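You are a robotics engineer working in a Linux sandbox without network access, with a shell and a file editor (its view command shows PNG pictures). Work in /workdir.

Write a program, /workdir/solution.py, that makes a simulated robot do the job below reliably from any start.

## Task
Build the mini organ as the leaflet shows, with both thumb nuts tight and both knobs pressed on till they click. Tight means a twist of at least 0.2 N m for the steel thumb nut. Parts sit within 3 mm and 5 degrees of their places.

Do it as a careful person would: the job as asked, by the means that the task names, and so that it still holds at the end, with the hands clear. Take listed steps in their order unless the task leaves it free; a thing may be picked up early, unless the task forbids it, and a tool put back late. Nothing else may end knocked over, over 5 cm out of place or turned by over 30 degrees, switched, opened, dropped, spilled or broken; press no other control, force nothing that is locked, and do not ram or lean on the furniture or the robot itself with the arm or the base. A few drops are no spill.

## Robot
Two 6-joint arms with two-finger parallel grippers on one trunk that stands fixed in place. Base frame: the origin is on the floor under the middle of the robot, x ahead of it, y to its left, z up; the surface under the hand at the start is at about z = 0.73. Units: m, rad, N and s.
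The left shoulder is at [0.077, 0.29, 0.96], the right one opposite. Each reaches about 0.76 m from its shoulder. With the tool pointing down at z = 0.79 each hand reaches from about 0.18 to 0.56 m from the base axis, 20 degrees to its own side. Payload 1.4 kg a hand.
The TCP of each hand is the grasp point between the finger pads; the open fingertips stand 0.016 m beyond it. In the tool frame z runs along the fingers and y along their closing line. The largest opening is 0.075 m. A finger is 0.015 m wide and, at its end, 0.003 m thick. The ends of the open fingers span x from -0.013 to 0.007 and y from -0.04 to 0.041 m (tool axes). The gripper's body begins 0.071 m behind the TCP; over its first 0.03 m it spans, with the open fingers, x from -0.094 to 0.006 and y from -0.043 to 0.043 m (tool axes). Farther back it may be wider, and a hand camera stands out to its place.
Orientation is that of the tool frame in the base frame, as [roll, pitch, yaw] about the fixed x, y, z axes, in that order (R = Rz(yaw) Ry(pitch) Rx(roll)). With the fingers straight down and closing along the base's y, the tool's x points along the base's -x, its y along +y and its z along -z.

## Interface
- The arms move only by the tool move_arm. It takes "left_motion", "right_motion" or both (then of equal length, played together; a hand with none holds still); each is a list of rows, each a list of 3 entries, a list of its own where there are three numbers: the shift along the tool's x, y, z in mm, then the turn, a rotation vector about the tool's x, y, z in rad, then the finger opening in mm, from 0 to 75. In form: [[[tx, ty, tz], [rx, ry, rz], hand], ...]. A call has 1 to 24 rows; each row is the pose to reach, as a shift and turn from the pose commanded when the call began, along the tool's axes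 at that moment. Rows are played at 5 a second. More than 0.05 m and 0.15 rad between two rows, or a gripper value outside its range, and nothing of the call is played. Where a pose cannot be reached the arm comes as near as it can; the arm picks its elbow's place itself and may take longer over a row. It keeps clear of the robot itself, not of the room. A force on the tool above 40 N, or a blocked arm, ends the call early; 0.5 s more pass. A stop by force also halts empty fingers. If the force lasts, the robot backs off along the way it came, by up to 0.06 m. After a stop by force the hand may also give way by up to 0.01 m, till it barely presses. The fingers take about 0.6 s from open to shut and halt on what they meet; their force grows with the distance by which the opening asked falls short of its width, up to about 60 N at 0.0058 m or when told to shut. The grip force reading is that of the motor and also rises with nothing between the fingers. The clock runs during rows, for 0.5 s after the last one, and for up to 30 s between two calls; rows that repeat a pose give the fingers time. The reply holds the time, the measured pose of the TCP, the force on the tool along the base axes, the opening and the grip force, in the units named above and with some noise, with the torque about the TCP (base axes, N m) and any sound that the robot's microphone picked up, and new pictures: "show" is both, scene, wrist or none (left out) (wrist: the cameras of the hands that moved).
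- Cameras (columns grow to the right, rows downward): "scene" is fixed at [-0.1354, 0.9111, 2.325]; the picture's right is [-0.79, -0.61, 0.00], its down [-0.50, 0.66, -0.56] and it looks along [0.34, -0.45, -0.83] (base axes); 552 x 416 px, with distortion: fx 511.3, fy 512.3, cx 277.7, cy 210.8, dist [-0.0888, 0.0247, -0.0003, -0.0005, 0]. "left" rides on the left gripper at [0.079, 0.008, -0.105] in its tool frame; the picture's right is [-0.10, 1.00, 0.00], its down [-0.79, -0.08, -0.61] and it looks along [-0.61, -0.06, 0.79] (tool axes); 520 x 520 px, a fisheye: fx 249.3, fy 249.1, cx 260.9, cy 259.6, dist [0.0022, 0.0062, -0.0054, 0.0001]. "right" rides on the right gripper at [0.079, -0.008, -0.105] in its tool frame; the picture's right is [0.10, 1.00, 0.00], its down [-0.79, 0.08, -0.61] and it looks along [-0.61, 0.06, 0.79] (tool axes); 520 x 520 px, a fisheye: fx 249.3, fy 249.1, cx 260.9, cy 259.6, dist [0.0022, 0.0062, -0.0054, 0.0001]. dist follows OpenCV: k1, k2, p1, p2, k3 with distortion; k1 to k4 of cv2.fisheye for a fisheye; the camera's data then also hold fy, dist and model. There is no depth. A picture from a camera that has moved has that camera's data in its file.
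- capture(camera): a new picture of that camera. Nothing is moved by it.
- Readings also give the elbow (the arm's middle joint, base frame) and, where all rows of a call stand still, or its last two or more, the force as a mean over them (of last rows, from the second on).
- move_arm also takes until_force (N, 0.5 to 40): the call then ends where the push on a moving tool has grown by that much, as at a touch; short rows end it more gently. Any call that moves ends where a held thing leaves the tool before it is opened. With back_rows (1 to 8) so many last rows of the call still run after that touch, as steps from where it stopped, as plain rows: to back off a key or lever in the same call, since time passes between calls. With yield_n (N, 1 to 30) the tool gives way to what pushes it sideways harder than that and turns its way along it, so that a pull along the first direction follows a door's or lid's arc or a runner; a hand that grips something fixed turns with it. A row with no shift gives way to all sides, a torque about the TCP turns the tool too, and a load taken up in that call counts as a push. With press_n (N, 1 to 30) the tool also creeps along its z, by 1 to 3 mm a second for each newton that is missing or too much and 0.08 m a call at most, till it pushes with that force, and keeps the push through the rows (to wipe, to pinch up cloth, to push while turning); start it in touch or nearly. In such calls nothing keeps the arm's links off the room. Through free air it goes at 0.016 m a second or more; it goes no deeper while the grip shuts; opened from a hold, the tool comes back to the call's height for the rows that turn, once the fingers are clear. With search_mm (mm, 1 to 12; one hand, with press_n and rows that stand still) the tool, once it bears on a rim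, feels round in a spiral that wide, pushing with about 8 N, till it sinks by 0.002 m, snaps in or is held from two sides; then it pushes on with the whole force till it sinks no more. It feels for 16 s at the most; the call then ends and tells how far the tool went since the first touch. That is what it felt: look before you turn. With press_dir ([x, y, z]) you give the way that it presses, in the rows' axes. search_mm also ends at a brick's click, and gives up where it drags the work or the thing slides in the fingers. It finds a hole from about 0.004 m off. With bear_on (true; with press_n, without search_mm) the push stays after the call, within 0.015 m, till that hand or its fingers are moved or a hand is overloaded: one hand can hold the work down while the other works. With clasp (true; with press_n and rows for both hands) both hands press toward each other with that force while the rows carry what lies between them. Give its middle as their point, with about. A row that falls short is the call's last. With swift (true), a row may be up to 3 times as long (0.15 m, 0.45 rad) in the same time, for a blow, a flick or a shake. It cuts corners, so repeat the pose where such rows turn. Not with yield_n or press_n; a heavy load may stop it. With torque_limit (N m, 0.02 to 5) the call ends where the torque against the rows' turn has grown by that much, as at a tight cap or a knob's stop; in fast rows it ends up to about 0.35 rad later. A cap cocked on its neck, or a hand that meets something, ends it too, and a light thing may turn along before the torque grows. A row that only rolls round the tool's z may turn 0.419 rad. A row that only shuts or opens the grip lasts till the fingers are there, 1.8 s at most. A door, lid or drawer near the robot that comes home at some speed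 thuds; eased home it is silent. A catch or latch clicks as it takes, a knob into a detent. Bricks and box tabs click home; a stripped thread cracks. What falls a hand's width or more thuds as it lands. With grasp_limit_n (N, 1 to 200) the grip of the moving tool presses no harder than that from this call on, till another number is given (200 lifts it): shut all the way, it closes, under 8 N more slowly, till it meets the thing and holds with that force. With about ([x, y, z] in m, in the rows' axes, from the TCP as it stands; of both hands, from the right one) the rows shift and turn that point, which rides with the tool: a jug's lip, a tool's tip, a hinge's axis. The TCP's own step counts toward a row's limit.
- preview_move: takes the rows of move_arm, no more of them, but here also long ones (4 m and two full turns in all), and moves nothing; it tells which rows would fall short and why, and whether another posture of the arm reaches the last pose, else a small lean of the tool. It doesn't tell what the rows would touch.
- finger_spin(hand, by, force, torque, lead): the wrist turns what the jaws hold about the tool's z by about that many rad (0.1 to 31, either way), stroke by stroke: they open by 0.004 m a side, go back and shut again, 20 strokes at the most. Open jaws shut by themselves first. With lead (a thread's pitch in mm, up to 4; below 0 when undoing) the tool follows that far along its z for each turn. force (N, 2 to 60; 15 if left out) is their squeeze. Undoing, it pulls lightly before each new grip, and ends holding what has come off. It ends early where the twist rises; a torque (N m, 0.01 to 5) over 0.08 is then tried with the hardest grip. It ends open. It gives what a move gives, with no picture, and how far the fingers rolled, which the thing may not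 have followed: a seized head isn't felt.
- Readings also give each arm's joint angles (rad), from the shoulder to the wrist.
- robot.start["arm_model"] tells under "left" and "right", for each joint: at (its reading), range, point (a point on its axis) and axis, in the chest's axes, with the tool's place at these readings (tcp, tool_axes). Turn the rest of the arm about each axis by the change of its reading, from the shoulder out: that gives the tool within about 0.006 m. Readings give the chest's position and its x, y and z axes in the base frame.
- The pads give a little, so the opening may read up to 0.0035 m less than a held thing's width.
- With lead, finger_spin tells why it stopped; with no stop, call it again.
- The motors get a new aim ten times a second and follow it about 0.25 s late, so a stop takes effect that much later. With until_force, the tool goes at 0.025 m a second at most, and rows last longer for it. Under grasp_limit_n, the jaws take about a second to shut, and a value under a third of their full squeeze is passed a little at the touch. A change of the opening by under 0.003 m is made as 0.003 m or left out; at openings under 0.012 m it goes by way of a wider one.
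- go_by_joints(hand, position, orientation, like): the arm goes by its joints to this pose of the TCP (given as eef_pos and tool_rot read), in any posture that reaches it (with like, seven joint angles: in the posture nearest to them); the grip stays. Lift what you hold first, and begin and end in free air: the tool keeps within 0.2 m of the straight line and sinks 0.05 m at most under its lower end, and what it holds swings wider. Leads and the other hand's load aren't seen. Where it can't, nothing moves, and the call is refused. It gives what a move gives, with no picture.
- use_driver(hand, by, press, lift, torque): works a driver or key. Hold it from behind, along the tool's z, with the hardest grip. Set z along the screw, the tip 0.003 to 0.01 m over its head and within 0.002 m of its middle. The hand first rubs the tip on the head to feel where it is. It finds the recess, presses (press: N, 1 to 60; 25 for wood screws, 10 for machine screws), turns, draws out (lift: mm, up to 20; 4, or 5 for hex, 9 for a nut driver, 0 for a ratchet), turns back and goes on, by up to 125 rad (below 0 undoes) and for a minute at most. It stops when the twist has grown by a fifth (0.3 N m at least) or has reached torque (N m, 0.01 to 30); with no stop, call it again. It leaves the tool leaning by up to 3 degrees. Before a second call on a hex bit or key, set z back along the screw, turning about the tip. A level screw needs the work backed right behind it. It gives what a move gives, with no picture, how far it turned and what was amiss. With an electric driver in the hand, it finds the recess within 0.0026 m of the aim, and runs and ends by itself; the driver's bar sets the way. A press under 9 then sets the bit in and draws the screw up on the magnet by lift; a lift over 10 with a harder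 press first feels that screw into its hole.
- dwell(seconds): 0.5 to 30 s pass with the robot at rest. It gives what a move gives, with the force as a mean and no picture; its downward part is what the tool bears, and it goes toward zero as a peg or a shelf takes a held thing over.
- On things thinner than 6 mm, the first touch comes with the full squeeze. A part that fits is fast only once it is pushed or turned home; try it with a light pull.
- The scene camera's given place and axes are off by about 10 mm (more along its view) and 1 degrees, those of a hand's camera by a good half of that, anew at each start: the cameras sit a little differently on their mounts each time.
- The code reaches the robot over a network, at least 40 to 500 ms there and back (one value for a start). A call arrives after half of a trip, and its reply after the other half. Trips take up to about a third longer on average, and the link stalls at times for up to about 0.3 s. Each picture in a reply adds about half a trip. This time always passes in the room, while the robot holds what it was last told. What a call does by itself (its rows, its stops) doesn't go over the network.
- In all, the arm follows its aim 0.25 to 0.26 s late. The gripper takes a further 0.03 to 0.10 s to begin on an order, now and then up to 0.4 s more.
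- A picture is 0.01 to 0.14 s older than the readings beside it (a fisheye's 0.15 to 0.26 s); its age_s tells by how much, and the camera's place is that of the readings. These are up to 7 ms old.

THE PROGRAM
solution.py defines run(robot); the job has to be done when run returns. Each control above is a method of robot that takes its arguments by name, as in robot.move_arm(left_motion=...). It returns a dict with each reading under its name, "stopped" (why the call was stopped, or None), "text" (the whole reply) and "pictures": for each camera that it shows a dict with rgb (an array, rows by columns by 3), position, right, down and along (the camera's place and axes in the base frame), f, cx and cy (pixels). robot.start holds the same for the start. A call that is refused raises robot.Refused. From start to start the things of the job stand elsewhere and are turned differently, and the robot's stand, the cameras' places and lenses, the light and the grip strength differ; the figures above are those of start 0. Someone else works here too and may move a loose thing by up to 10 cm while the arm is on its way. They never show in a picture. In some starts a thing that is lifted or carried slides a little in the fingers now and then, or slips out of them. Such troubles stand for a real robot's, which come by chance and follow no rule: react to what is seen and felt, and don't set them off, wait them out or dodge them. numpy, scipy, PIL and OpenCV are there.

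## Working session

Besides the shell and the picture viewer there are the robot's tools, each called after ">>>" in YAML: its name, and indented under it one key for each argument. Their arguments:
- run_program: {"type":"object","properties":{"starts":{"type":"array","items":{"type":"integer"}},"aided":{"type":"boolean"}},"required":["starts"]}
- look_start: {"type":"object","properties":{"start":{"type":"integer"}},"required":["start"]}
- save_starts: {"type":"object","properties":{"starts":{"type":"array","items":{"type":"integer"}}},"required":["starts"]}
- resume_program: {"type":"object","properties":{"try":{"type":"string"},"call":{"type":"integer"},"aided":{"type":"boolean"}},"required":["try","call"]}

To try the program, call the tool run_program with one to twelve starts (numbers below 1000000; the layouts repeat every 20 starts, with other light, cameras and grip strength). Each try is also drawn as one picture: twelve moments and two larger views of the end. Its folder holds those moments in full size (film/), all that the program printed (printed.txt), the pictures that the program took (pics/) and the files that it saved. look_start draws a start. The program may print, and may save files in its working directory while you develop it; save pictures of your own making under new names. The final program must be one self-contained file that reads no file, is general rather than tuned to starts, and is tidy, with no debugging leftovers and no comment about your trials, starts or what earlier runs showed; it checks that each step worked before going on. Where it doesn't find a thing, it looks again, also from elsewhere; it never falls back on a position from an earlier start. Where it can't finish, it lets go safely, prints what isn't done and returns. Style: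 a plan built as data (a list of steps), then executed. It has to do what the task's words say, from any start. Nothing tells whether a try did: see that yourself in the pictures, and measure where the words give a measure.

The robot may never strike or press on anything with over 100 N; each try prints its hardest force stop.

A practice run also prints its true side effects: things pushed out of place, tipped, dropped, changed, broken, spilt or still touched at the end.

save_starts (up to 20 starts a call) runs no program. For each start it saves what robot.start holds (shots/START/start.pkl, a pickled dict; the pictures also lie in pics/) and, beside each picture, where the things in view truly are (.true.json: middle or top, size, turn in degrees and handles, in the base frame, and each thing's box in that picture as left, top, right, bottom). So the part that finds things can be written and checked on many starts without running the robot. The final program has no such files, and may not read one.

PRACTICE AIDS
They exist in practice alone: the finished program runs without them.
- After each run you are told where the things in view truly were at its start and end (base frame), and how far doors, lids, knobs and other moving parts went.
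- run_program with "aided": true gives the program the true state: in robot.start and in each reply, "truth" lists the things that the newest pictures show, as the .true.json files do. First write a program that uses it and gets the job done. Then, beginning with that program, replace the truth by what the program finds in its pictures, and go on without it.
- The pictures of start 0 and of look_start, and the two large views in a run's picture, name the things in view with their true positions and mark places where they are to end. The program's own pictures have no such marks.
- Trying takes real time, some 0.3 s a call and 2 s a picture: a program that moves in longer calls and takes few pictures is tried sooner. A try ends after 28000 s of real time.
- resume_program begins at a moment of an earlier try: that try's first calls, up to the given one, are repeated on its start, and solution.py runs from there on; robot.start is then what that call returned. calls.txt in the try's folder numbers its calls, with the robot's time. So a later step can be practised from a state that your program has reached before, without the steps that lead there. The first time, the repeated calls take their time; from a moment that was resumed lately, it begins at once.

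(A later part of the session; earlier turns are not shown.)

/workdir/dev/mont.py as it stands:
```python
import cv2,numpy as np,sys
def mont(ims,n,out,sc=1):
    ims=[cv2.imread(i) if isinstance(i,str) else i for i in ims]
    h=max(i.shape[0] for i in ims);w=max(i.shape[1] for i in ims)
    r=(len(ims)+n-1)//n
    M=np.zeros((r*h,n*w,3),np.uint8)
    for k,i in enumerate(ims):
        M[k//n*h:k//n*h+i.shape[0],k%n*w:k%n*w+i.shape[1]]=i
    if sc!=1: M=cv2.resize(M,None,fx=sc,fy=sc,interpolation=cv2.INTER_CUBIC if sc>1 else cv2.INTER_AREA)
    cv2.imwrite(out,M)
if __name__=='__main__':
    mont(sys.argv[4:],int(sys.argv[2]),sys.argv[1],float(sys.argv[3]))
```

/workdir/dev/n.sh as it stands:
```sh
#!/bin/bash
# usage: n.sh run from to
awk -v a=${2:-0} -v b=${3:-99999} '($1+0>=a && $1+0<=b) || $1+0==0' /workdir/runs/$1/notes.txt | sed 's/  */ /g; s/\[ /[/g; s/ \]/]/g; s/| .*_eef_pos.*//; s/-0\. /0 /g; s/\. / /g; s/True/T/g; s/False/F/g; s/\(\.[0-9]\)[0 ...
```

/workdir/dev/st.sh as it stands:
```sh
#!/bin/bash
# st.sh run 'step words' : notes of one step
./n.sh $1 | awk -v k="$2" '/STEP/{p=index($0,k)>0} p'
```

>>> run_program:
  starts: [100,101,102,103,104,106,107,112,115,116,117,118]

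```text
start 100: the program ran to its end; ended at 1338 s after 436 calls; force stops 0; side effects: none; picture: runs/019_start100/film.png
truly, at the start (base frame, m): mini organ case middle [0.494, 0.024, 0.769], turned -89.0 degrees; loose white key middle [0.542, 0.262, 0.746], turned -90.0 degrees; loose white key middle [0.366, 0.26, 0.746], turned -89.0 degrees; loose white key middle [0.581, 0.465, 0.746], turned -78.0 degrees; loose white key middle [0.366, 0.203, 0.746], turned -88.0 degrees; loose white key middle [0.541, 0.317, 0.746], turned -88.0 degrees; loose white key middle [0.556, 0.225, 0.746], turned 91.0 degrees; loose white key middle [0.338, 0.302, 0.746], turned -94.0 degrees; loose white key middle [0.541, 0.393, 0.746], turned 92.0 degrees; loose black key middle [0.35, -0.122, 0.751], turned -139.0 degrees; loose black key middle [0.348, -0.2, 0.751], turned -88.0 degrees; loose black key middle [0.342, -0.336, 0.751], turned -92.0 degrees; loose black key middle [0.349, -0.296, 0.751], turned -87.0 degrees; loose black key middle [0.444, -0.41, 0.751], turned -89.0 degrees; contact strip middle [0.357, 0.026, 0.742], turned -77.0 degrees; encoder circuit board middle [0.465, -0.221, 0.763], turned -89.0 degrees
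truly, at the end (base frame, m): mini organ case middle [0.371, 0.05, 0.769], turned -90.0 degrees; loose white key middle [0.356, 0.061, 0.764], turned -90.0 degrees; loose white key middle [0.358, 0.108, 0.764], turned -90.0 degrees; loose white key middle [0.356, -0.009, 0.764], turned -90.0 degrees; loose white key middle [0.357, 0.132, 0.764], turned -90.0 degrees; loose white key middle [0.357, 0.038, 0.764], turned -91.0 degrees; loose white key middle [0.357, 0.014, 0.764], turned -90.0 degrees; loose white key middle [0.357, 0.084, 0.764], turned -90.0 degrees; loose white key middle [0.356, -0.032, 0.764], turned -90.0 degrees; loose black key middle [0.38, 0.119, 0.769], turned -91.0 degrees; loose black key middle [0.38, 0.096, 0.769], turned -90.0 degrees; loose black key middle [0.38, 0.05, 0.769], turned -90.0 degrees; loose black key middle [0.379, 0.026, 0.769], turned -90.0 degrees; loose black key middle [0.379, 0.003, 0.769], turned -90.0 degrees; encoder circuit board middle [0.443, 0.049, 0.777], turned -91.0 degrees; top cover middle [0.431, 0.05, 0.785], turned -90.0 degrees
The organ is built.
calls 436 t 1338.2 cpu 106

start 101: the program ran to its end; ended at 1380 s after 519 calls; force stops 0; side effects: none; picture: runs/019_start101/film.png
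truly, at the start (base frame, m): mini organ case middle [0.393, 0.077, 0.769], turned -90.0 degrees; loose white key middle [0.443, 0.314, 0.746], turned -91.0 degrees; loose white key middle [0.267, 0.314, 0.746], turned -90.0 degrees; loose white key middle [0.515, 0.482, 0.746], turned -72.0 degrees; loose white key middle [0.206, 0.182, 0.746], turned 180.0 degrees; loose white key middle [0.542, 0.367, 0.745], turned 96.0 degrees; loose white key middle [0.443, 0.258, 0.746], turned -89.0 degrees; loose white key middle [0.267, 0.371, 0.746], turned -92.0 degrees; loose white key middle [0.399, 0.421, 0.746], turned 165.0 degrees; loose black key middle [0.27, -0.086, 0.751], turned -93.0 degrees; loose black key middle [0.243, -0.145, 0.751], turned -89.0 degrees; loose black key middle [0.243, -0.194, 0.751], turned -91.0 degrees; loose black key middle [0.28, -0.239, 0.751], turned 106.0 degrees; loose black key middle [0.217, -0.335, 0.751], turned -48.0 degrees; contact strip middle [0.238, 0.077, 0.742], turned -90.0 degrees; encoder circuit board middle [0.36, -0.168, 0.763], turned -90.0 degrees
truly, at the end (base frame, m): mini organ case middle [0.367, 0.075, 0.769], turned -91.0 degrees; loose white key middle [0.355, 0.157, 0.764], turned -91.0 degrees; loose white key middle [0.353, 0.064, 0.764], turned -91.0 degrees; loose white key middle [0.354, 0.11, 0.764], turned -91.0 degrees; loose white key middle [0.353, 0.087, 0.764], turned -91.0 degrees; loose white key middle [0.352, 0.04, 0.764], turned -91.0 degrees; loose white key middle [0.355, 0.133, 0.764], turned -91.0 degrees; loose white key middle [0.352, 0.017, 0.764], turned -92.0 degrees; loose white key middle [0.352, -0.007, 0.764], turned -91.0 degrees; loose black key middle [0.378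, 0.145, 0.769], turned -91.0 degrees; loose black key middle [0.377, 0.121, 0.769], turned -91.0 degrees; loose black key middle [0.376, 0.052, 0.769], turned -91.0 degrees; loose black key middle [0.376, 0.075, 0.769], turned -91.0 degrees; loose black key middle [0.375, 0.028, 0.769], turned -91.0 degrees; top cover middle [0.428, 0.074, 0.785], turned -91.0 degrees; steel thumb nut middle [0.426, -0.032, 0.798], turned -152.0 degrees
The organ is built.
calls 519 t 1380.3 cpu 156

start 102: the program ran to its end; ended at 1331 s after 467 calls; force stops 0; side effects: none; picture: runs/019_start102/film.png
truly, at the start (base frame, m): mini organ case middle [0.535, 0.023, 0.769], turned -90.0 degrees; loose white key middle [0.585, 0.26, 0.746], turned -91.0 degrees; loose white key middle [0.409, 0.26, 0.746], turned -90.0 degrees; loose white key middle [0.585, 0.428, 0.746], turned -92.0 degrees; loose white key middle [0.409, 0.203, 0.746], turned -88.0 degrees; loose white key middle [0.585, 0.315, 0.746], turned -88.0 degrees; loose white key middle [0.585, 0.204, 0.746], turned -89.0 degrees; loose white key middle [0.416, 0.315, 0.746], turned 76.0 degrees; loose white key middle [0.585, 0.372, 0.746], turned -90.0 degrees; loose black key middle [0.386, -0.152, 0.751], turned -92.0 degrees; loose black key middle [0.386, -0.2, 0.751], turned -89.0 degrees; loose black key middle [0.4, -0.247, 0.751], turned -105.0 degrees; loose black key middle [0.408, -0.328, 0.751], turned -112.0 degrees; loose black key middle [0.364, -0.397, 0.751], turned -83.0 degrees; contact strip middle [0.383, 0.008, 0.742], turned -64.0 degrees; encoder circuit board middle [0.503, -0.222, 0.763], turned -90.0 degrees
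truly, at the end (base frame, m): mini organ case middle [0.413, -0.008, 0.769], turned -90.0 degrees; loose white key middle [0.4, 0.004, 0.764], turned -90.0 degrees; loose white key middle [0.4, 0.05, 0.764], turned -91.0 degrees; loose white key middle [0.399, -0.066, 0.764], turned -90.0 degrees; loose white key middle [0.399, 0.074, 0.764], turned -90.0 degrees; loose white key middle [0.4, -0.02, 0.764], turned -90.0 degrees; loose white key middle [0.399, -0.043, 0.764], turned -90.0 degrees; loose white key middle [0.4, 0.027, 0.764], turned -90.0 degrees; loose white key middle [0.399, -0.09, 0.764], turned -90.0 degrees; loose black key middle [0.423, -0.008, 0.769], turned -90.0 degrees; loose black key middle [0.422, 0.038, 0.769], turned -90.0 degrees; loose black key middle [0.423, 0.062, 0.769], turned -90.0 degrees; loose black key middle [0.422, -0.055, 0.769], turned -90.0 degrees; loose black key middle [0.423, -0.032, 0.769], turned -90.0 degrees; encoder circuit board middle [0.486, -0.009, 0.777], turned -90.0 degrees; top cover middle [0.473, -0.008, 0.785], turned -90.0 degrees
The organ is built.
calls 467 t 1330.6 cpu 123

start 103: the program ran to its end; ended at 1306 s after 483 calls; force stops 0; side effects: none; picture: runs/019_start103/film.png
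truly, at the start (base frame, m): mini organ case middle [0.535, -0.027, 0.769], turned -90.0 degrees; loose white key middle [0.585, 0.21, 0.746], turned -91.0 degrees; loose white key middle [0.409, 0.21, 0.746], turned -90.0 degrees; loose white key middle [0.626, 0.382, 0.746], turned 95.0 degrees; loose white key middle [0.409, 0.153, 0.746], turned -88.0 degrees; loose white key middle [0.668, 0.272, 0.746], turned -90.0 degrees; loose white key middle [0.585, 0.154, 0.746], turned -89.0 degrees; loose white key middle [0.403, 0.271, 0.746], turned -82.0 degrees; loose white key middle [0.688, 0.313, 0.745], turned 91.0 degrees; loose black key middle [0.363, -0.197, 0.751], turned -112.0 degrees; loose black key middle [0.551, -0.414, 0.751], turned -11.0 degrees; loose black key middle [0.386, -0.298, 0.751], turned -91.0 degrees; loose black key middle [0.36, -0.38, 0.751], turned -6.0 degrees; loose black key middle [0.438, -0.431, 0.751], turned -10.0 degrees; contact strip middle [0.38, -0.027, 0.742], turned -90.0 degrees; encoder circuit board middle [0.495, -0.261, 0.763], turned -96.0 degrees
truly, at the end (base frame, m): mini organ case middle [0.415, -0.025, 0.769], turned -90.0 degrees; loose white key middle [0.401, -0.013, 0.764], turned -90.0 degrees; loose white key middle [0.401, 0.032, 0.764], turned -90.0 degrees; loose white key middle [0.401, -0.084, 0.764], turned -90.0 degrees; loose white key middle [0.401, 0.056, 0.764], turned -90.0 degrees; loose white key middle [0.401, -0.061, 0.764], turned -90.0 degrees; loose white key middle [0.401, -0.037, 0.764], turned -90.0 degrees; loose white key middle [0.401, 0.009, 0.764], turned -90.0 degrees; loose white key middle [0.401, -0.106, 0.764], turned -90.0 degrees; loose black key middle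 [0.424, 0.044, 0.769], turned -90.0 degrees; loose black key middle [0.424, -0.071, 0.769], turned -90.0 degrees; loose black key middle [0.424, 0.021, 0.769], turned -91.0 degrees; loose black key middle [0.424, -0.026, 0.769], turned -90.0 degrees; loose black key middle [0.425, -0.048, 0.769], turned -90.0 degrees; encoder circuit board middle [0.487, -0.025, 0.777], turned -90.0 degrees; top cover middle [0.476, -0.026, 0.785], turned -90.0 degrees
Trouble with "draw the case within reach": the strip has slipped out of the fingers
The organ is built.
calls 483 t 1306.3 cpu 132

start 104: the program ran to its end; ended at 1733 s after 610 calls; force stops 0; side effects: none; picture: runs/019_start104/film.png
truly, at the start (base frame, m): mini organ case middle [0.438, -0.031, 0.769], turned -90.0 degrees; loose white key middle [0.489, 0.206, 0.746], turned -91.0 degrees; loose white key middle [0.313, 0.206, 0.746], turned -90.0 degrees; loose white key middle [0.514, 0.355, 0.746], turned -92.0 degrees; loose white key middle [0.313, 0.15, 0.746], turned -89.0 degrees; loose white key middle [0.489, 0.261, 0.746], turned -89.0 degrees; loose white key middle [0.489, 0.15, 0.746], turned -89.0 degrees; loose white key middle [0.313, 0.263, 0.746], turned -92.0 degrees; loose white key middle [0.489, 0.318, 0.746], turned -90.0 degrees; loose black key middle [0.258, -0.171, 0.751], turned -58.0 degrees; loose black key middle [0.288, -0.253, 0.751], turned 80.0 degrees; loose black key middle [0.289, -0.302, 0.751], turned -91.0 degrees; loose black key middle [0.289, -0.349, 0.751], turned -88.0 degrees; loose black key middle [0.3, -0.429, 0.751], turned 135.0 degrees; contact strip middle [0.29, -0.005, 0.742], turned -92.0 degrees; encoder circuit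 board middle [0.406, -0.276, 0.763], turned -90.0 degrees
truly, at the end (base frame, m): mini organ case middle [0.345, -0.008, 0.769], turned -90.0 degrees; loose white key middle [0.332, 0.004, 0.764], turned -90.0 degrees; loose white key middle [0.331, -0.043, 0.764], turned -90.0 degrees; loose white key middle [0.331, -0.065, 0.764], turned -90.0 degrees; loose white key middle [0.331, 0.074, 0.764], turned -90.0 degrees; loose white key middle [0.331, -0.02, 0.764], turned -90.0 degrees; loose white key middle [0.332, 0.05, 0.764], turned -90.0 degrees; loose white key middle [0.332, 0.027, 0.764], turned -90.0 degrees; loose white key middle [0.331, -0.09, 0.764], turned -90.0 degrees; loose black key middle [0.359, -0.176, 0.751], turned 90.0 degrees; loose black key middle [0.288, -0.253, 0.751], turned 80.0 degrees; loose black key middle [0.355, 0.039, 0.769], turned -90.0 degrees; loose black key middle [0.354, -0.008, 0.769], turned -91.0 degrees; loose black key middle [0.355, 0.062, 0.769], turned -90.0 degrees; encoder circuit board middle [0.417, -0.008, 0.777], turned -90.0 degrees; top cover middle [0.406, -0.008, 0.785], turned -90.0 degrees
Trouble with "put black key 4 on its pins": the black key does not go on
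Trouble with "put black key 4 on its pins": the black key does not go on
Trouble with "put black key 4 on its pins": the black key does not go on
FAILED put black key 4 on its pins
Trouble with "put black key 5 on its pins": the black key does not go on
Trouble with "put black key 5 on its pins": the black key does not go on
Trouble with "put black key 5 on its pins": the black key does not go on
FAILED put black key 5 on its pins
The organ is built.
calls 610 t 1732.8 cpu 193

start 106: the program ran to its end; ended at 1361 s after 482 calls; force stops 0; side effects: none; picture: runs/019_start106/film.png
truly, at the start (base frame, m): mini organ case middle [0.435, -0.077, 0.769], turned -90.0 degrees; loose white key middle [0.485, 0.16, 0.746], turned -91.0 degrees; loose white key middle [0.309, 0.16, 0.746], turned -90.0 degrees; loose white key middle [0.568, 0.35, 0.746], turned -71.0 degrees; loose white key middle [0.309, 0.103, 0.746], turned -88.0 degrees; loose white key middle [0.485, 0.215, 0.746], turned -88.0 degrees; loose white key middle [0.485, 0.104, 0.746], turned -89.0 degrees; loose white key middle [0.367, 0.269, 0.746], turned -8.0 degrees; loose white key middle [0.485, 0.272, 0.746], turned -90.0 degrees; loose black key middle [0.327, -0.244, 0.751], turned -67.0 degrees; loose black key middle [0.286, -0.3, 0.751], turned -89.0 degrees; loose black key middle [0.286, -0.348, 0.751], turned -91.0 degrees; loose black key middle [0.296, -0.392, 0.751], turned 106.0 degrees; loose black key middle [0.458, -0.386, 0.751], turned -1.0 degrees; contact strip middle [0.28, -0.077, 0.742], turned -90.0 degrees; encoder circuit board middle [0.403, -0.322, 0.763], turned -90.0 degrees
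truly, at the end (base frame, m): mini organ case middle [0.358, -0.077, 0.769], turned -90.0 degrees; loose white key middle [0.343, 0.005, 0.764], turned -90.0 degrees; loose white key middle [0.344, -0.111, 0.764], turned -90.0 degrees; loose white key middle [0.344, -0.135, 0.764], turned -90.0 degrees; loose white key middle [0.344, -0.065, 0.764], turned -90.0 degrees; loose white key middle [0.343, -0.088, 0.764], turned -90.0 degrees; loose white key middle [0.343, -0.019, 0.764], turned -90.0 degrees; loose white key middle [0.344, -0.042, 0.764], turned -90.0 degrees; loose white key middle [0.344, -0.158, 0.764], turned -90.0 degrees; loose black key middle [0.367, -0.007, 0.769], turned -91.0 degrees; loose black key middle [0.367, -0.077, 0.769], turned -90.0 degrees; loose black key middle [0.368, -0.1, 0.769], turned -89.0 degrees; loose black key middle [0.367, -0.124, 0.769], turned -90.0 degrees; loose black key middle [0.367, -0.03, 0.769], turned -90.0 degrees; encoder circuit board middle [0.43, -0.076, 0.777], turned -90.0 degrees; top cover middle [0.419, -0.077, 0.785], turned -90.0 degrees
Trouble with "screw the right thumb nut tight": the nut has slipped out of the fingers
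The organ is built.
calls 482 t 1361.3 cpu 152

start 107: the program ran to its end; ended at 1375 s after 465 calls; force stops 0; side effects: none; picture: runs/019_start107/film.png
truly, at the start (base frame, m): mini organ case middle [0.435, -0.077, 0.769], turned -90.0 degrees; loose white key middle [0.485, 0.16, 0.746], turned -91.0 degrees; loose white key middle [0.309, 0.16, 0.746], turned -90.0 degrees; loose white key middle [0.454, 0.325, 0.746], turned 94.0 degrees; loose white key middle [0.309, 0.103, 0.746], turned -88.0 degrees; loose white key middle [0.485, 0.215, 0.746], turned -88.0 degrees; loose white key middle [0.485, 0.104, 0.746], turned -89.0 degrees; loose white key middle [0.309, 0.216, 0.746], turned -92.0 degrees; loose white key middle [0.485, 0.272, 0.746], turned -90.0 degrees; loose black key middle [0.286, -0.252, 0.751], turned -92.0 degrees; loose black key middle [0.286, -0.3, 0.751], turned -89.0 degrees; loose black key middle [0.3, -0.503, 0.751], turned -133.0 degrees; loose black key middle [0.286, -0.396, 0.751], turned -88.0 degrees; loose black key middle [0.286, -0.444, 0.751], turned -90.0 degrees; contact strip middle [0.272, -0.114, 0.742], turned -90.0 degrees; encoder circuit board middle [0.403, -0.322, 0.763], turned -90.0 degrees
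truly, at the end (base frame, m): mini organ case middle [0.34, -0.081, 0.769], turned -89.0 degrees; loose white key middle [0.325, 0.001, 0.764], turned -89.0 degrees; loose white key middle [0.327, -0.092, 0.764], turned -89.0 degrees; loose white key middle [0.328, -0.139, 0.764], turned -89.0 degrees; loose white key middle [0.326, -0.069, 0.764], turned -89.0 degrees; loose white key middle [0.326, -0.022, 0.764], turned -90.0 degrees; loose white key middle [0.328, -0.116, 0.764], turned -89.0 degrees; loose white key middle [0.326, -0.046, 0.764], turned -89.0 degrees; loose white key middle [0.328, -0.162, 0.764], turned -89.0 degrees; loose black key middle [0.35, -0.081, 0.769], turned -89.0 degrees; loose black key middle [0.35, -0.034, 0.769], turned -89.0 degrees; loose black key middle [0.349, -0.01, 0.769], turned -89.0 degrees; loose black key middle [0.35, -0.104, 0.769], turned -89.0 degrees; loose black key middle [0.35, -0.127, 0.769], turned -89.0 degrees; encoder circuit board middle [0.412, -0.079, 0.777], turned -89.0 degrees; top cover middle [0.401, -0.08, 0.785], turned -89.0 degrees
The organ is built.
calls 465 t 1374.7 cpu 117

start 112: the program ran to its end; ended at 1412 s after 492 calls; force stops 0; side effects: none; picture: runs/019_start112/film.png
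truly, at the start (base frame, m): mini organ case middle [0.385, 0.023, 0.769], turned -90.0 degrees; loose white key middle [0.435, 0.26, 0.746], turned -91.0 degrees; loose white key middle [0.259, 0.26, 0.746], turned -90.0 degrees; loose white key middle [0.436, 0.442, 0.746], turned 94.0 degrees; loose white key middle [0.24, 0.209, 0.746], turned 102.0 degrees; loose white key middle [0.435, 0.315, 0.746], turned -88.0 degrees; loose white key middle [0.435, 0.204, 0.746], turned -89.0 degrees; loose white key middle [0.234, 0.325, 0.746], turned 74.0 degrees; loose white key middle [0.487, 0.364, 0.746], turned 90.0 degrees; loose black key middle [0.236, -0.152, 0.751], turned -92.0 degrees; loose black key middle [0.219, -0.292, 0.751], turned -73.0 degrees; loose black key middle [0.236, -0.248, 0.751], turned -91.0 degrees; loose black key middle [0.229, -0.39, 0.751], turned 91.0 degrees; loose black key middle [0.403, -0.215, 0.751], turned 7.0 degrees; contact strip middle [0.23, 0.023, 0.742], turned -90.0 degrees; encoder circuit board middle [0.342, -0.293, 0.763], turned 92.0 degrees
truly, at the end (base frame, m): mini organ case middle [0.35, 0.007, 0.769], turned -91.0 degrees; loose white key middle [0.337, 0.089, 0.764], turned -91.0 degrees; loose white key middle [0.336, -0.028, 0.764], turned -91.0 degrees; loose white key middle [0.337, 0.041, 0.764], turned -91.0 degrees; loose white key middle [0.337, 0.018, 0.764], turned -91.0 degrees; loose white key middle [0.336, -0.005, 0.764], turned -91.0 degrees; loose white key middle [0.337, 0.065, 0.764], turned -92.0 degrees; loose white key middle [0.336, -0.052, 0.764], turned -91.0 degrees; loose white key middle [0.335, -0.075, 0.764], turned -91.0 degrees; loose black key middle [0.36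, 0.053, 0.769], turned -91.0 degrees; loose black key middle [0.359, -0.017, 0.769], turned -91.0 degrees; loose black key middle [0.359, 0.007, 0.769], turned -91.0 degrees; loose black key middle [0.358, -0.04, 0.769], turned -91.0 degrees; loose black key middle [0.361, 0.077, 0.769], turned -91.0 degrees; top cover middle [0.411, 0.006, 0.785], turned -91.0 degrees; steel thumb nut middle [0.413, 0.111, 0.798], turned -47.0 degrees
The organ is built.
calls 492 t 1411.5 cpu 147

start 115: the program ran to its end; ended at 1318 s after 444 calls; force stops 0; side effects: none; picture: runs/019_start115/film.png
truly, at the start (base frame, m): mini organ case middle [0.535, 0.073, 0.769], turned -90.0 degrees; loose white key middle [0.585, 0.31, 0.746], turned -91.0 degrees; loose white key middle [0.382, 0.303, 0.746], turned -88.0 degrees; loose white key middle [0.577, 0.458, 0.746], turned -88.0 degrees; loose white key middle [0.409, 0.253, 0.746], turned -88.0 degrees; loose white key middle [0.585, 0.365, 0.746], turned -88.0 degrees; loose white key middle [0.585, 0.254, 0.746], turned -89.0 degrees; loose white key middle [0.409, 0.366, 0.746], turned -92.0 degrees; loose white key middle [0.572, 0.409, 0.746], turned -85.0 degrees; loose black key middle [0.412, 0.035, 0.751], turned -6.0 degrees; loose black key middle [0.386, -0.15, 0.751], turned -89.0 degrees; loose black key middle [0.386, -0.198, 0.751], turned -91.0 degrees; loose black key middle [0.386, -0.246, 0.751], turned -88.0 degrees; loose black key middle [0.383, -0.327, 0.751], turned -66.0 degrees; contact strip middle [0.38, 0.073, 0.742], turned -90.0 degrees; encoder circuit board middle [0.511, -0.164, 0.763], turned -100.0 degrees
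truly, at the end (base frame, m): mini organ case middle [0.41, -0.004, 0.769], turned -90.0 degrees; loose white key middle [0.396, 0.008, 0.764], turned -90.0 degrees; loose white key middle [0.397, 0.054, 0.764], turned -91.0 degrees; loose white key middle [0.395, -0.062, 0.764], turned -90.0 degrees; loose white key middle [0.396, 0.078, 0.764], turned -91.0 degrees; loose white key middle [0.396, -0.039, 0.764], turned -90.0 degrees; loose white key middle [0.396, -0.016, 0.764], turned -90.0 degrees; loose white key middle [0.396, 0.031, 0.764], turned -90.0 degrees; loose white key middle [0.396, -0.086, 0.764], turned -90.0 degrees; loose black key middle [0.42, 0.066, 0.769], turned -91.0 degrees; loose black key middle [0.419, 0.043, 0.769], turned -90.0 degrees; loose black key middle [0.419, -0.004, 0.769], turned -90.0 degrees; loose black key middle [0.419, -0.027, 0.769], turned -90.0 degrees; loose black key middle [0.419, -0.05, 0.769], turned -90.0 degrees; contact strip middle [0.382, -0.002, 0.752], turned -90.0 degrees; encoder circuit board middle [0.482, -0.004, 0.777], turned -90.0 degrees
The organ is built.
calls 444 t 1317.7 cpu 111

start 116: the program ran to its end; ended at 1183 s after 405 calls; force stops 0; side effects: piano nut1 on the floor; picture: runs/019_start116/film.png
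truly, at the start (base frame, m): mini organ case middle [0.397, -0.021, 0.769], turned -90.0 degrees; loose white key middle [0.449, 0.216, 0.746], turned -91.0 degrees; loose white key middle [0.273, 0.217, 0.746], turned -90.0 degrees; loose white key middle [0.45, 0.384, 0.746], turned -92.0 degrees; loose white key middle [0.273, 0.16, 0.746], turned -89.0 degrees; loose white key middle [0.449, 0.271, 0.746], turned -89.0 degrees; loose white key middle [0.449, 0.159, 0.746], turned -90.0 degrees; loose white key middle [0.273, 0.273, 0.746], turned -92.0 degrees; loose white key middle [0.45, 0.327, 0.746], turned -90.0 degrees; loose black key middle [0.27, -0.178, 0.751], turned 99.0 degrees; loose black key middle [0.247, -0.243, 0.751], turned -89.0 degrees; loose black key middle [0.246, -0.378, 0.751], turned -105.0 degrees; loose black key middle [0.257, -0.449, 0.751], turned -124.0 degrees; loose black key middle [0.389, -0.412, 0.751], turned -1.0 degrees; contact strip middle [0.224, -0.044, 0.742], turned -81.0 degrees; encoder circuit board middle [0.325, -0.311, 0.763], turned -94.0 degrees
truly, at the end (base frame, m): mini organ case middle [0.368, -0.005, 0.769], turned -91.0 degrees; loose white key middle [0.356, 0.077, 0.764], turned -91.0 degrees; loose white key middle [0.354, -0.039, 0.764], turned -90.0 degrees; loose white key middle [0.356, 0.031, 0.764], turned -91.0 degrees; loose white key middle [0.355, 0.007, 0.764], turned -91.0 degrees; loose white key middle [0.354, -0.016, 0.764], turned -91.0 degrees; loose white key middle [0.356, 0.054, 0.764], turned -91.0 degrees; loose white key middle [0.353, -0.062, 0.764], turned -91.0 degrees; loose white key middle [0.353, -0.086, 0.764], turned -91.0 degrees; loose black key middle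 [0.379, 0.042, 0.769], turned -91.0 degrees; loose black key middle [0.377, -0.028, 0.769], turned -91.0 degrees; loose black key middle [0.376, -0.052, 0.769], turned -91.0 degrees; loose black key middle [0.377, -0.005, 0.769], turned -91.0 degrees; loose black key middle [0.379, 0.066, 0.769], turned -91.0 degrees; contact strip middle [0.34, -0.003, 0.752], turned -91.0 degrees; encoder circuit board middle [0.44, -0.006, 0.777], turned -91.0 degrees
Trouble with "screw the right thumb nut tight": the nut has slipped out of the fingers
Trouble with "screw the right thumb nut tight": no nut is to be seen
Trouble with "screw the right thumb nut tight": no nut is to be seen
FAILED screw the right thumb nut tight
The organ is built.
calls 405 t 1182.6 cpu 196

start 117: the program ran to its end; ended at 1303 s after 447 calls; force stops 0; side effects: none; picture: runs/019_start117/film.png
truly, at the start (base frame, m): mini organ case middle [0.485, 0.073, 0.769], turned -90.0 degrees; loose white key middle [0.535, 0.31, 0.746], turned -91.0 degrees; loose white key middle [0.359, 0.31, 0.746], turned -90.0 degrees; loose white key middle [0.535, 0.478, 0.746], turned -92.0 degrees; loose white key middle [0.336, 0.231, 0.746], turned -81.0 degrees; loose white key middle [0.535, 0.365, 0.746], turned -88.0 degrees; loose white key middle [0.535, 0.254, 0.746], turned -89.0 degrees; loose white key middle [0.31, 0.44, 0.746], turned 8.0 degrees; loose white key middle [0.535, 0.422, 0.746], turned -90.0 degrees; loose black key middle [0.336, -0.102, 0.751], turned -92.0 degrees; loose black key middle [0.336, -0.15, 0.751], turned -89.0 degrees; loose black key middle [0.336, -0.198, 0.751], turned -91.0 degrees; loose black key middle [0.31, -0.283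, 0.751], turned 35.0 degrees; loose black key middle [0.413, -0.23, 0.751], turned 1.0 degrees; contact strip middle [0.311, 0.057, 0.742], turned -104.0 degrees; encoder circuit board middle [0.498, -0.185, 0.763], turned -102.0 degrees
truly, at the end (base frame, m): mini organ case middle [0.36, 0.071, 0.769], turned -91.0 degrees; loose white key middle [0.346, 0.083, 0.764], turned -91.0 degrees; loose white key middle [0.347, 0.129, 0.764], turned -91.0 degrees; loose white key middle [0.345, 0.014, 0.764], turned -90.0 degrees; loose white key middle [0.346, 0.153, 0.764], turned -91.0 degrees; loose white key middle [0.346, 0.036, 0.764], turned -90.0 degrees; loose white key middle [0.346, 0.06, 0.764], turned -91.0 degrees; loose white key middle [0.346, 0.106, 0.764], turned -91.0 degrees; loose white key middle [0.346, -0.01, 0.764], turned -90.0 degrees; loose black key middle [0.371, 0.141, 0.769], turned -91.0 degrees; loose black key middle [0.369, 0.072, 0.769], turned -91.0 degrees; loose black key middle [0.37, 0.048, 0.769], turned -91.0 degrees; loose black key middle [0.369, 0.025, 0.769], turned -90.0 degrees; loose black key middle [0.37, 0.118, 0.769], turned -91.0 degrees; contact strip middle [0.332, 0.072, 0.752], turned -91.0 degrees; encoder circuit board middle [0.432, 0.071, 0.777], turned -91.0 degrees
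The organ is built.
calls 447 t 1302.5 cpu 127

start 118: the program ran to its end; ended at 1543 s after 555 calls; force stops 0; side effects: none; picture: runs/019_start118/film.png
truly, at the start (base frame, m): mini organ case middle [0.535, 0.073, 0.769], turned -90.0 degrees; loose white key middle [0.585, 0.31, 0.746], turned -91.0 degrees; loose white key middle [0.427, 0.538, 0.74], turned 4.0 degrees; loose white key middle [0.585, 0.478, 0.746], turned -92.0 degrees; loose white key middle [0.409, 0.253, 0.746], turned -88.0 degrees; loose white key middle [0.585, 0.365, 0.746], turned -88.0 degrees; loose white key middle [0.585, 0.254, 0.746], turned -89.0 degrees; loose white key middle [0.384, 0.358, 0.746], turned 93.0 degrees; loose white key middle [0.585, 0.422, 0.746], turned -90.0 degrees; loose black key middle [0.371, -0.08, 0.751], turned -130.0 degrees; loose black key middle [0.386, -0.15, 0.751], turned -89.0 degrees; loose black key middle [0.385, -0.207, 0.751], turned 56.0 degrees; loose black key middle [0.403, -0.346, 0.751], turned -113.0 degrees; loose black key middle [0.386, -0.294, 0.751], turned -90.0 degrees; contact strip middle [0.38, 0.073, 0.742], turned -90.0 degrees; encoder circuit board middle [0.503, -0.172, 0.763], turned -90.0 degrees
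truly, at the end (base frame, m): mini organ case middle [0.41, 0.007, 0.769], turned -90.0 degrees; loose white key middle [0.397, 0.019, 0.764], turned -90.0 degrees; loose white key middle [0.396, -0.028, 0.764], turned -90.0 degrees; loose white key middle [0.396, -0.052, 0.764], turned -90.0 degrees; loose white key middle [0.396, 0.089, 0.764], turned -90.0 degrees; loose white key middle [0.397, -0.005, 0.764], turned -90.0 degrees; loose white key middle [0.396, 0.065, 0.764], turned -90.0 degrees; loose white key middle [0.397, 0.042, 0.764], turned -90.0 degrees; loose white key middle [0.396, -0.075, 0.764], turned -90.0 degrees; loose black key middle [0.42, 0.076, 0.769], turned -91.0 degrees; loose black key middle [0.42, 0.053, 0.769], turned -90.0 degrees; loose black key middle [0.419, -0.039, 0.769], turned -90.0 degrees; loose black key middle [0.419, -0.017, 0.769], turned -90.0 degrees; loose black key middle [0.42, 0.007, 0.769], turned -90.0 degrees; contact strip middle [0.382, 0.009, 0.752], turned -90.0 degrees; encoder circuit board middle [0.483, 0.007, 0.777], turned 90.0 degrees
Trouble with "put the cover on": the cover has slipped out of the fingers
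Trouble with "press the right knob on": the knob has slipped out of the fingers
The organ is built.
calls 555 t 1542.5 cpu 154
```

```bash
cd /workdir/dev; W=170 ./st.sh 019_start104 "black key 3" | head -40;  W=170 ./st.sh 019_start104 "black key 4" | head -70
```

```text
205 598 STEP put black key 3 on its pins
205 598 PLAN ('black key', [289.0, -350.0], 'right', 'cost 0.1', [0.0, 0.0, 18.0], 'pitch 5', F)
206 607 pick black key T moved [0.1 0 0 0 0 -0.] miss [-1.2 0.7 -1.]
207 610 pick black key T moved [0.1 0 0 0.1 0 -0.] miss [-0.9 0.4 -0.4]
209 613 shut [-1.3 0.2 -0.6 -0.1 -0.3 -0.3] gap 9.5 of 10.3 52.1
211 620 carry TT [1.4 0 1.2 0 -0.3 0.] at [1.1 -0.5 50 0 -0.1 -0.3]
212 622 carry TT [1.5 0 1.4 0 -0.3 0.] at [0.3 -0.4 24.8 0 0.1 -0.]
213 624 carry TT [1.5 -0.1 1.6 0 -0.3 -0.] at [0.4 0 14.4 -0.2 0.2 -0.]
214 626 carry TT [1.5 -0.2 1.7 0 -0.2 -0.1] at [0.4 0.2 1 -0.2 0.3 -0.1]
216 630 SEATED black key T [0 0.2 1.1 -0.2 -0.6 -0.4]
216 630 STEP put black key 4 on its pins
216 630 PLAN ('black key', [312.0, -200.0], 'right', 'cost 2.2', [0.0, 0.0, 18.0], 'pitch 5', [384.0, -224.0])
217 642 pick black key T moved [0 0 0 0 0 0.] miss [-0.4 1.1 1.1]
218 644 pick black key T moved [0 0 0 0 0 -0.] miss [0 0.5 -0.5]
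220 647 shut [-0.4 0.6 -1 -0.2 0 -0.2] gap 9.9 of 10.3 52.3
222 654 carry TT [-0.3 0 0.5 0 -0.1 -0.]
225 660 PLAN ('black key', [384.0, -223.0], 'right', 'cost 0.0', [0.0, 0.0, 18.0], 'pitch 5', F)
227 673 pick black key T moved [0.2 0 0.1 0.1 0 0.1] miss [0.9 0 -0.8]
228 676 pick black key T moved [0.1 0 0 0.1 -0.1 0.] miss [-1 0.7 -0.4]
230 679 shut [-0.2 -1.3 -0.6 -0.1 0 -0.3] gap 9.9 of 10.3 51.7
233 688 carry TT [0.1 0 0.3 0 -0.1 0.] at [0.4 0.3 48.5 0.2 0 -0.1]
234 690 carry TT [0 0 0.1 0.1 -0.1 -0.] at [0.3 0.6 25 0.3 -0.2 -0.1]
235 692 carry TT [0 0.1 0 0.1 -0.2 -0.] at [0 0.1 19.2 0 0 -0.1]
235 692 RUB black key [0 0 19.2 0 0.2 19.2]
237 699 carry TT [0 -0.2 0.2 0 -0.2 0.] at [3.7 3 19.1 0.5 -0.8 0.1]
237 699 NOT ON black key [3.7 3.1 19.6 3.7 3 18.5]
239 703 carry TT [0 -0.1 0.2 0 -0.2 -0.] at [-1.4 -0.8 24.8 -0.3 0 -0.2]
240 705 carry TT [0 -0.1 0.3 0.1 -0.3 -0.] at [0.2 1 22.5 0.2 -0.2 0.2]
241 706 carry TT [0 -0.1 0.3 0.1 -0.3 -0.] at [0 -0.6 23.5 0 0.1 -0.1]
242 708 carry TT [0 -0.1 0.2 0.1 -0.3 -0.] at [1.6 0.5 19.3 0.3 -0.3 -0.1]
242 708 RUB black key [1.6 0.4 19.5 1.6 0.6 19.]
244 716 carry TT [0 -0.1 0 0.1 -0.4 -0.] at [-0.2 -0.7 19.4 -0.1 -0.2 0.1]
244 716 NOT ON black key [-0.2 -0.7 19.5 -0.2 -0.7 19.2]
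246 719 carry TT [0 -0.1 0 0.1 -0.4 -0.] at [-0.9 0 24.9 -0.1 -0.3 -0.]
247 721 carry TT [0 -0.1 0.4 0.1 -0.4 -0.] at [-2.2 2.2 23.9 0.2 -0.1 -0.1]
248 723 carry TT [0 -0.1 1 0.1 -0.4 0.] at [-1.8 2.2 24.5 0.2 -0.1 -0.1]
249 725 carry TT [0 0 1.7 0.2 -0.4 0.] at [-1.3 2.4 20.9 0.3 -0.4 -0.]
249 725 RUB black key [-1.3 2.3 21.1 -1.3 2.4 20.6]
251 732 carry TT [-0.1 -0.1 1.7 0.1 -0.4 0.1] at [2.1 3.7 20.8 0.4 -0.7 0.1]
251 732 NOT ON black key [2.1 3.7 21.3 2.1 3.6 20.2]
253 735 carry TT [-0.1 -0.1 1.4 0.1 -0.5 0.1] at [1.5 -0.2 26.6 -0.1 -0.1 0.1]
254 737 carry TT [-0.1 -0.1 1.4 0.1 -0.5 0.1] at [2.6 -0.9 20.7 0 -0.2 0.1]
254 737 RUB black key [2.6 -0.8 20.8 2.6 -1 20.6]
256 745 carry TT [-0.1 -0.1 1.6 0 -0.5 0.1] at [2.8 -2.3 20.9 0 -0.3 -0.2]
256 745 NOT ON black key [2.8 -2.4 21.1 2.8 -2.1 20.7]
257 747 STUCK the black key does not go on
260 758 carry TT [-0.1 -0.1 1.1 0.1 -0.5 0.1] at [128.2 -73.3 26.8 -0.1 0 89.8]
263 764 PLAN ('black key', [479.0, -105.0], 'right', 'cost 0.0', [0.0, 0.0, 18.0], 'pitch 5', F)
264 770 pick black key T moved [0.1 0 0.1 0 0 -0.1] miss [0.6 2.2 2.2]
265 773 pick black key T moved [0.1 -0.1 0 0 -0.1 -0.2] miss [0 -0.1 0.2]
267 776 shut [-0.3 0.1 -0.1 0.1 0.1 0.1] gap 9.9 of 10.3 52.3
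270 784 carry TT [0.2 0.1 0 0 0.1 -0.] at [2.2 -0.2 49.3 0.2 -0.3 -0.4]
271 787 carry TT [0.2 0.1 -0.2 0 0 -0.] at [-0.1 -1 24.7 -0.2 -0.2 -0.]
272 789 carry TT [0.2 0.1 -0.1 0 0 -0.1] at [-1.2 -1.5 20.5 -0.4 0.1 -0.]
272 789 RUB black key [-1.2 -1.5 20.4 -1.2 -1.5 20.5]
274 796 carry TT [0.2 -0.1 0.3 0 0 0.] at [3.9 4.1 20.6 0.5 -0.5 0.1]
274 796 NOT ON black key [3.9 4.2 20.9 3.9 4 20.2]
276 800 carry TT [0.1 -0.2 0 -0.1 0 0.1] at [0.3 1.1 25.6 0.1 0 -0.1]
277 801 carry TT [0.1 -0.2 -0.3 -0.1 0 0.1] at [0.5 1.1 23.6 0.1 -0.2 -0.]
278 803 carry TT [0 -0.2 -0.8 -0.1 -0.1 0.1] at [-0.4 -0.9 23 0 0.1 -0.1]
279 805 carry TT [-0.1 -0.2 -1.8 -0.1 -0.1 0.1] at [0.7 0.3 18.6 0.1 -0.3 -0.1]
280 807 carry TT [-0.2 -0.2 -2.6 -0.2 -0.2 0.1] at [1 0.3 17.4 0.2 -0.4 -0.1]
280 807 RUB black key [1 0.2 17.7 1 0.4 17.1]
282 814 carry TT [-0.2 -0.2 -3 -0.1 -0.2 0.1] at [-0.4 -1.1 17.8 -0.1 0.1 -0.2]
283 816 carry TT [-0.3 -0.1 -3.4 -0.1 -0.3 0.1] at [-0.2 -0.9 16.9 -0.1 0 -0.1]
283 816 NOT ON black key [-0.2 -1 16.9 -0.2 -0.9 16.9]
285 820 carry TT [-0.3 -0.1 -3.7 -0.1 -0.4 0.1] at [-0.7 0.2 24.2 -0.1 0 -0.1]
286 822 carry TT [-0.3 -0.2 -3.8 -0.2 -0.4 0.1] at [-1.6 1.3 23.9 -0.2 -0.1 -0.1]
287 824 carry TT [-0.3 -0.2 -3 -0.2 -0.4 0.1] at [-2.2 1.5 17.6 -0.2 -0.1 -0.]
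288 826 carry TT [-0.3 -0.3 -2.5 -0.3 -0.4 0.1] at [-2 1.6 17.7 -0.2 -0.2 0.1]
288 826 RUB black key [-2 1.6 17.8 -2 1.5 17.5]
290 833 carry TT [-0.3 -0.3 -2.5 -0.4 -0.4 0.3] at [1.3 4.3 17.7 0.5 -0.6 0.2]
291 835 carry TT [-0.3 -0.4 -2.5 -0.4 -0.4 0.4] at [1.5 4.4 17 0.6 -0.9 0.2]
291 835 NOT ON black key [1.5 4.5 17.6 1.5 4.2 16.3]
293 839 carry TT [-0.3 -0.4 -2.3 -0.4 -0.4 0.3] at [2 -0.9 25.9 0.2 -0.2 0.3]
294 841 carry TT [-0.4 -0.3 -3.2 -0.4 -0.5 0.3] at [1.5 -1.1 17.2 0.1 -0.2 0.]
295 843 carry TT [-0.4 -0.3 -4.1 -0.4 -0.6 0.3] at [1.6 -0.8 15.8 0.1 -0.3 -0.1]
295 843 RUB black key [1.6 -0.8 16 1.6 -0.7 15.5]
297 850 carry TT [-0.5 -0.3 -4 -0.4 -0.6 0.3] at [1.3 -2.7 16.7 -0.2 0.3 -0.3]
298 852 carry TT [-0.5 -0.2 -4.1 -0.3 -0.6 0.2] at [1.6 -2.3 16.1 -0.2 0.2 -0.1]
```

```bash
cd /workdir/dev; W=170 ./st.sh 019_start116 "right thumb" | grep -v search | head -30; cat st.sh; cat rec.py
```

```text
311 841 STEP screw the right thumb nut tight
311 841 PLAN ('nut', [193.0, 392.0], 'left', 'cost 9.7', [0.0, 0.0, 8.0], 'pitch -37', [384.0, -176.0])
312 847 pick nut T moved [0 0.1 0 0 0 0.] miss [-2.6 -4.5 -2.]
313 849 pick nut T moved [0 0.1 0 0 0 -0.] miss [0.8 -0.2 -0.1]
315 852 shut [0.2 0 0 0 -0.3 -0.2] gap 22.1 of 24.0 58.4
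316 855 STOP move_arm stopped in row 7 (left hand): the held thing left the tool; the commanded pose is now the measured one t: 854.8 
316 855 SOUND heard: thud
316 855 STUCK the nut has slipped out of the fingers
317 858 SOUND heard: thud
319 866 things + ['black key'] - []
319 866 verify black key [573.7 447.2]
345 983 STUCK no nut is to be seen
361 1041 things + ['knob on its side'] - []
361 1041 verify knob on its side [272.1 422.3]
362 1046 things + [] - ['knob on its side']
375 1105 STUCK no nut is to be seen
375 1105 FAILED screw the right thumb nut tight
#!/bin/bash
# st.sh run 'step words' : notes of one step
./n.sh $1 | awk -v k="$2" '/STEP/{p=index($0,k)>0} p'

# ================= development recorder
import os as _os, pickle as _pk, time as _time, traceback as _tb
np.set_printoptions(precision=1, suppress=True, linewidth=200)
cv2.setNumThreads(1)
try:
    import ctypes as _ct
        for _n in ('scipy_openblas_set_num_threads64_', 'scipy_openblas_set_num_threads', 'openblas_set_num_threads'):
            if hasattr(_ct.CDLL(_l), _n): getattr(_ct.CDLL(_l), _n)(1)
except Exception: pass
class Rec:
    me = None
    def __init__(s, robot):
        s.r, s.start, s.Refused, s.n, s.t, s.picn = robot, robot.start, robot.Refused, 0, robot.start.get('t', 0), {'left': 0, 'right': 0}
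        s.f = open('rec.pkl', 'wb'); s.txt = open('notes.txt', 'w'); Rec.me = s; s.put('start', {}, robot.start)
    def put(s, name, kw, d):
        d = dict(d); pics = d.get('pictures') or {}
        for k in pics: s.picn[k] = s.n
        d['pictures'] = {k: dict(v, rgb=cv2.imencode('.png', v['rgb'])[1]) for k, v in pics.items()}
        s.t = d.get('t', s.t); _pk.dump(('call', s.n, name, kw, d), s.f); s.f.flush()
        if d.get('stopped') or 'as far as' in d.get('text', ''): note('STOP', name, d.get('stopped'), d['text'][:200].replace('\n', ' | '))
        for line in d.get('text', '').split('\n'):
            if 'heard' in line: note('SOUND', line[:150])
    def __getattr__(s, name):
        if name.startswith('__'): raise AttributeError(name)
        def call(**kw):
            d = getattr(s.r, name)(**kw); s.n += 1; s.put(name, kw, d); return d
        return call
def note(*a):
    if Rec.me: print('%3d %5.0f' % (Rec.me.n, Rec.me.t), *a, file=Rec.me.txt, flush=True)
    else: print(*a)
class _P(_pk.Pickler):
    def persistent_id(s, o):
        if o is Rec.me and o is not None: return ('robot',)
        if isinstance(o, type) and globals().get(o.__name__) is o: return ('cls', o.__name__)
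def unsnap(path, robot):
    class U(_pk.Unpickler):
        def persistent_load(s, p): return robot if p[0] == 'robot' else globals()[p[1]]
    return U(open(path, 'rb')).load()
def snap(w, extra=None):
    with open('snap_%04d.pkl' % Rec.me.n, 'wb') as f: _P(f).dump((w, extra))
_look = Watcher.look
def _look2(self, arm, *a, **k):
    t0 = _time.process_time(); before = list(self.scene.things); look = _look(self, arm, *a, **k)
    ms = [dict(kind=t.kind, parent=getattr(t.parent, 'kind', t.parent and 'hand'), ok=look.believable(t.kind, m), pose=m.pose, step=m.step, uv=m.search_lines()[0] if len(m.index) else [], hits=getattr(m, 'hits', []),
               sc=[m.edges, m.paint, m.clear, m.holes, m.shown, m.surprise]) for t, m in look.matches.items()]
    if before != self.scene.things: note('things +', [t.kind for t in self.scene.things if t not in before], '-', [t.kind for t in before if t not in self.scene.things])
    if Rec.me: _pk.dump(('look', Rec.me.picn[arm.name], arm.name, ms, dict(camera=arm.camera, tool=arm.pose, gap=arm.gap, errors=arm.errors.copy(), things=[(t.kind, t.pose, getattr(t.parent, 'kind', t.parent and 'hand')) for t in self.scene.things], cpu=_time.process_time() - t0)), Rec.me.f)
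    return look
Watcher.look = _look2
START = int((_os.getcwd().split('start') + ['0'])[1].split('_')[0] or 0)
_run = run
def run(robot):
    r = Rec(robot)
    try: experiment(r)
    except Exception: note(_tb.format_exc()); print(_tb.format_exc()[-400:])
    note('end cpu', _time.process_time()); r.f.close(); print('calls', r.n, 't', r.t, 'cpu %.0f' % _time.process_time())
```

```bash
cd /workdir/dev; python v.py -s 2 -n 3 -c 60,400,110,420 -r 019.104:213,214,216,228,234,235; W=150 ./n.sh 019_start104 100 205 | grep -E "STEP|PLAN|SEATED"
```

```text
 0 0 STEP find the parts
105 325 SEATED C/F key T [0.3 0.1 0.7 -0.1 0.3 -0.3]
105 325 STEP put the D key on its pins
105 325 PLAN ('D/G/A key', [489.0, 151.0], 'left', 'cost 0.0', [-12.0, 0.0, 4.0], 'pitch 5', F)
118 358 SEATED D/G/A key T [0.4 0.1 0.7 0.3 0.1 -0.2]
118 358 STEP put the G key on its pins
118 358 PLAN ('D/G/A key', [489.0, 263.0], 'left', 'cost 0.0', [-12.0, 0.0, 4.0], 'pitch 5', F)
129 386 SEATED D/G/A key T [0.2 0.2 -0.5 0.5 -0.2 -0.3]
129 386 STEP put the A key on its pins
129 386 PLAN ('D/G/A key', [312.0, 208.0], 'left', 'cost 0.1', [-12.0, 0.0, 4.0], 'pitch 5', F)
140 414 SEATED D/G/A key T [0.1 0.2 -0.5 0.5 -0.3 -0.1]
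140 414 STEP put the E key on its pins
140 414 PLAN ('E/B key', [313.0, 264.0], 'left', 'cost 1.2', [-8.0, -3.0, 10.0], 'pitch 5', F)
151 442 SEATED E/B key T [0.4 0.2 -0.7 -0.1 -0.3 0.2]
151 442 STEP put the B key on its pins
151 442 PLAN ('E/B key', [514.0, 357.0], 'left', 'cost 0.7', [-12.0, -3.0, 4.0], 'pitch 5', F)
164 476 SEATED E/B key T [-0.1 0.6 -0.4 -0.1 -0.4 -0.1]
164 476 STEP put the high C key on its pins
164 476 PLAN ('high C key', [489.0, 320.0], 'left', 'cost 2.3', [-8.0, 0.0, 10.0], 'pitch 5', F)
176 507 SEATED high C key T [-0.1 0 -0.4 0.2 -0.2 -0.]
176 507 STEP put black key 1 on its pins
176 507 PLAN ('black key', [300.0, -430.0], 'right', 'cost 0.1', [0.0, 0.0, 18.0], 'pitch 5', F)
191 557 SEATED black key T [-0.2 0.2 0.4 -0.5 -0.5 0.2]
191 557 STEP put black key 2 on its pins
191 557 PLAN ('black key', [289.0, -302.0], 'right', 'cost 0.1', [0.0, 0.0, 18.0], 'pitch 5', F)
205 598 SEATED black key T [0.2 0.1 -0.2 0.2 0.4 -0.]
205 598 STEP put black key 3 on its pins
205 598 PLAN ('black key', [289.0, -350.0], 'right', 'cost 0.1', [0.0, 0.0, 18.0], 'pitch 5', F)
```

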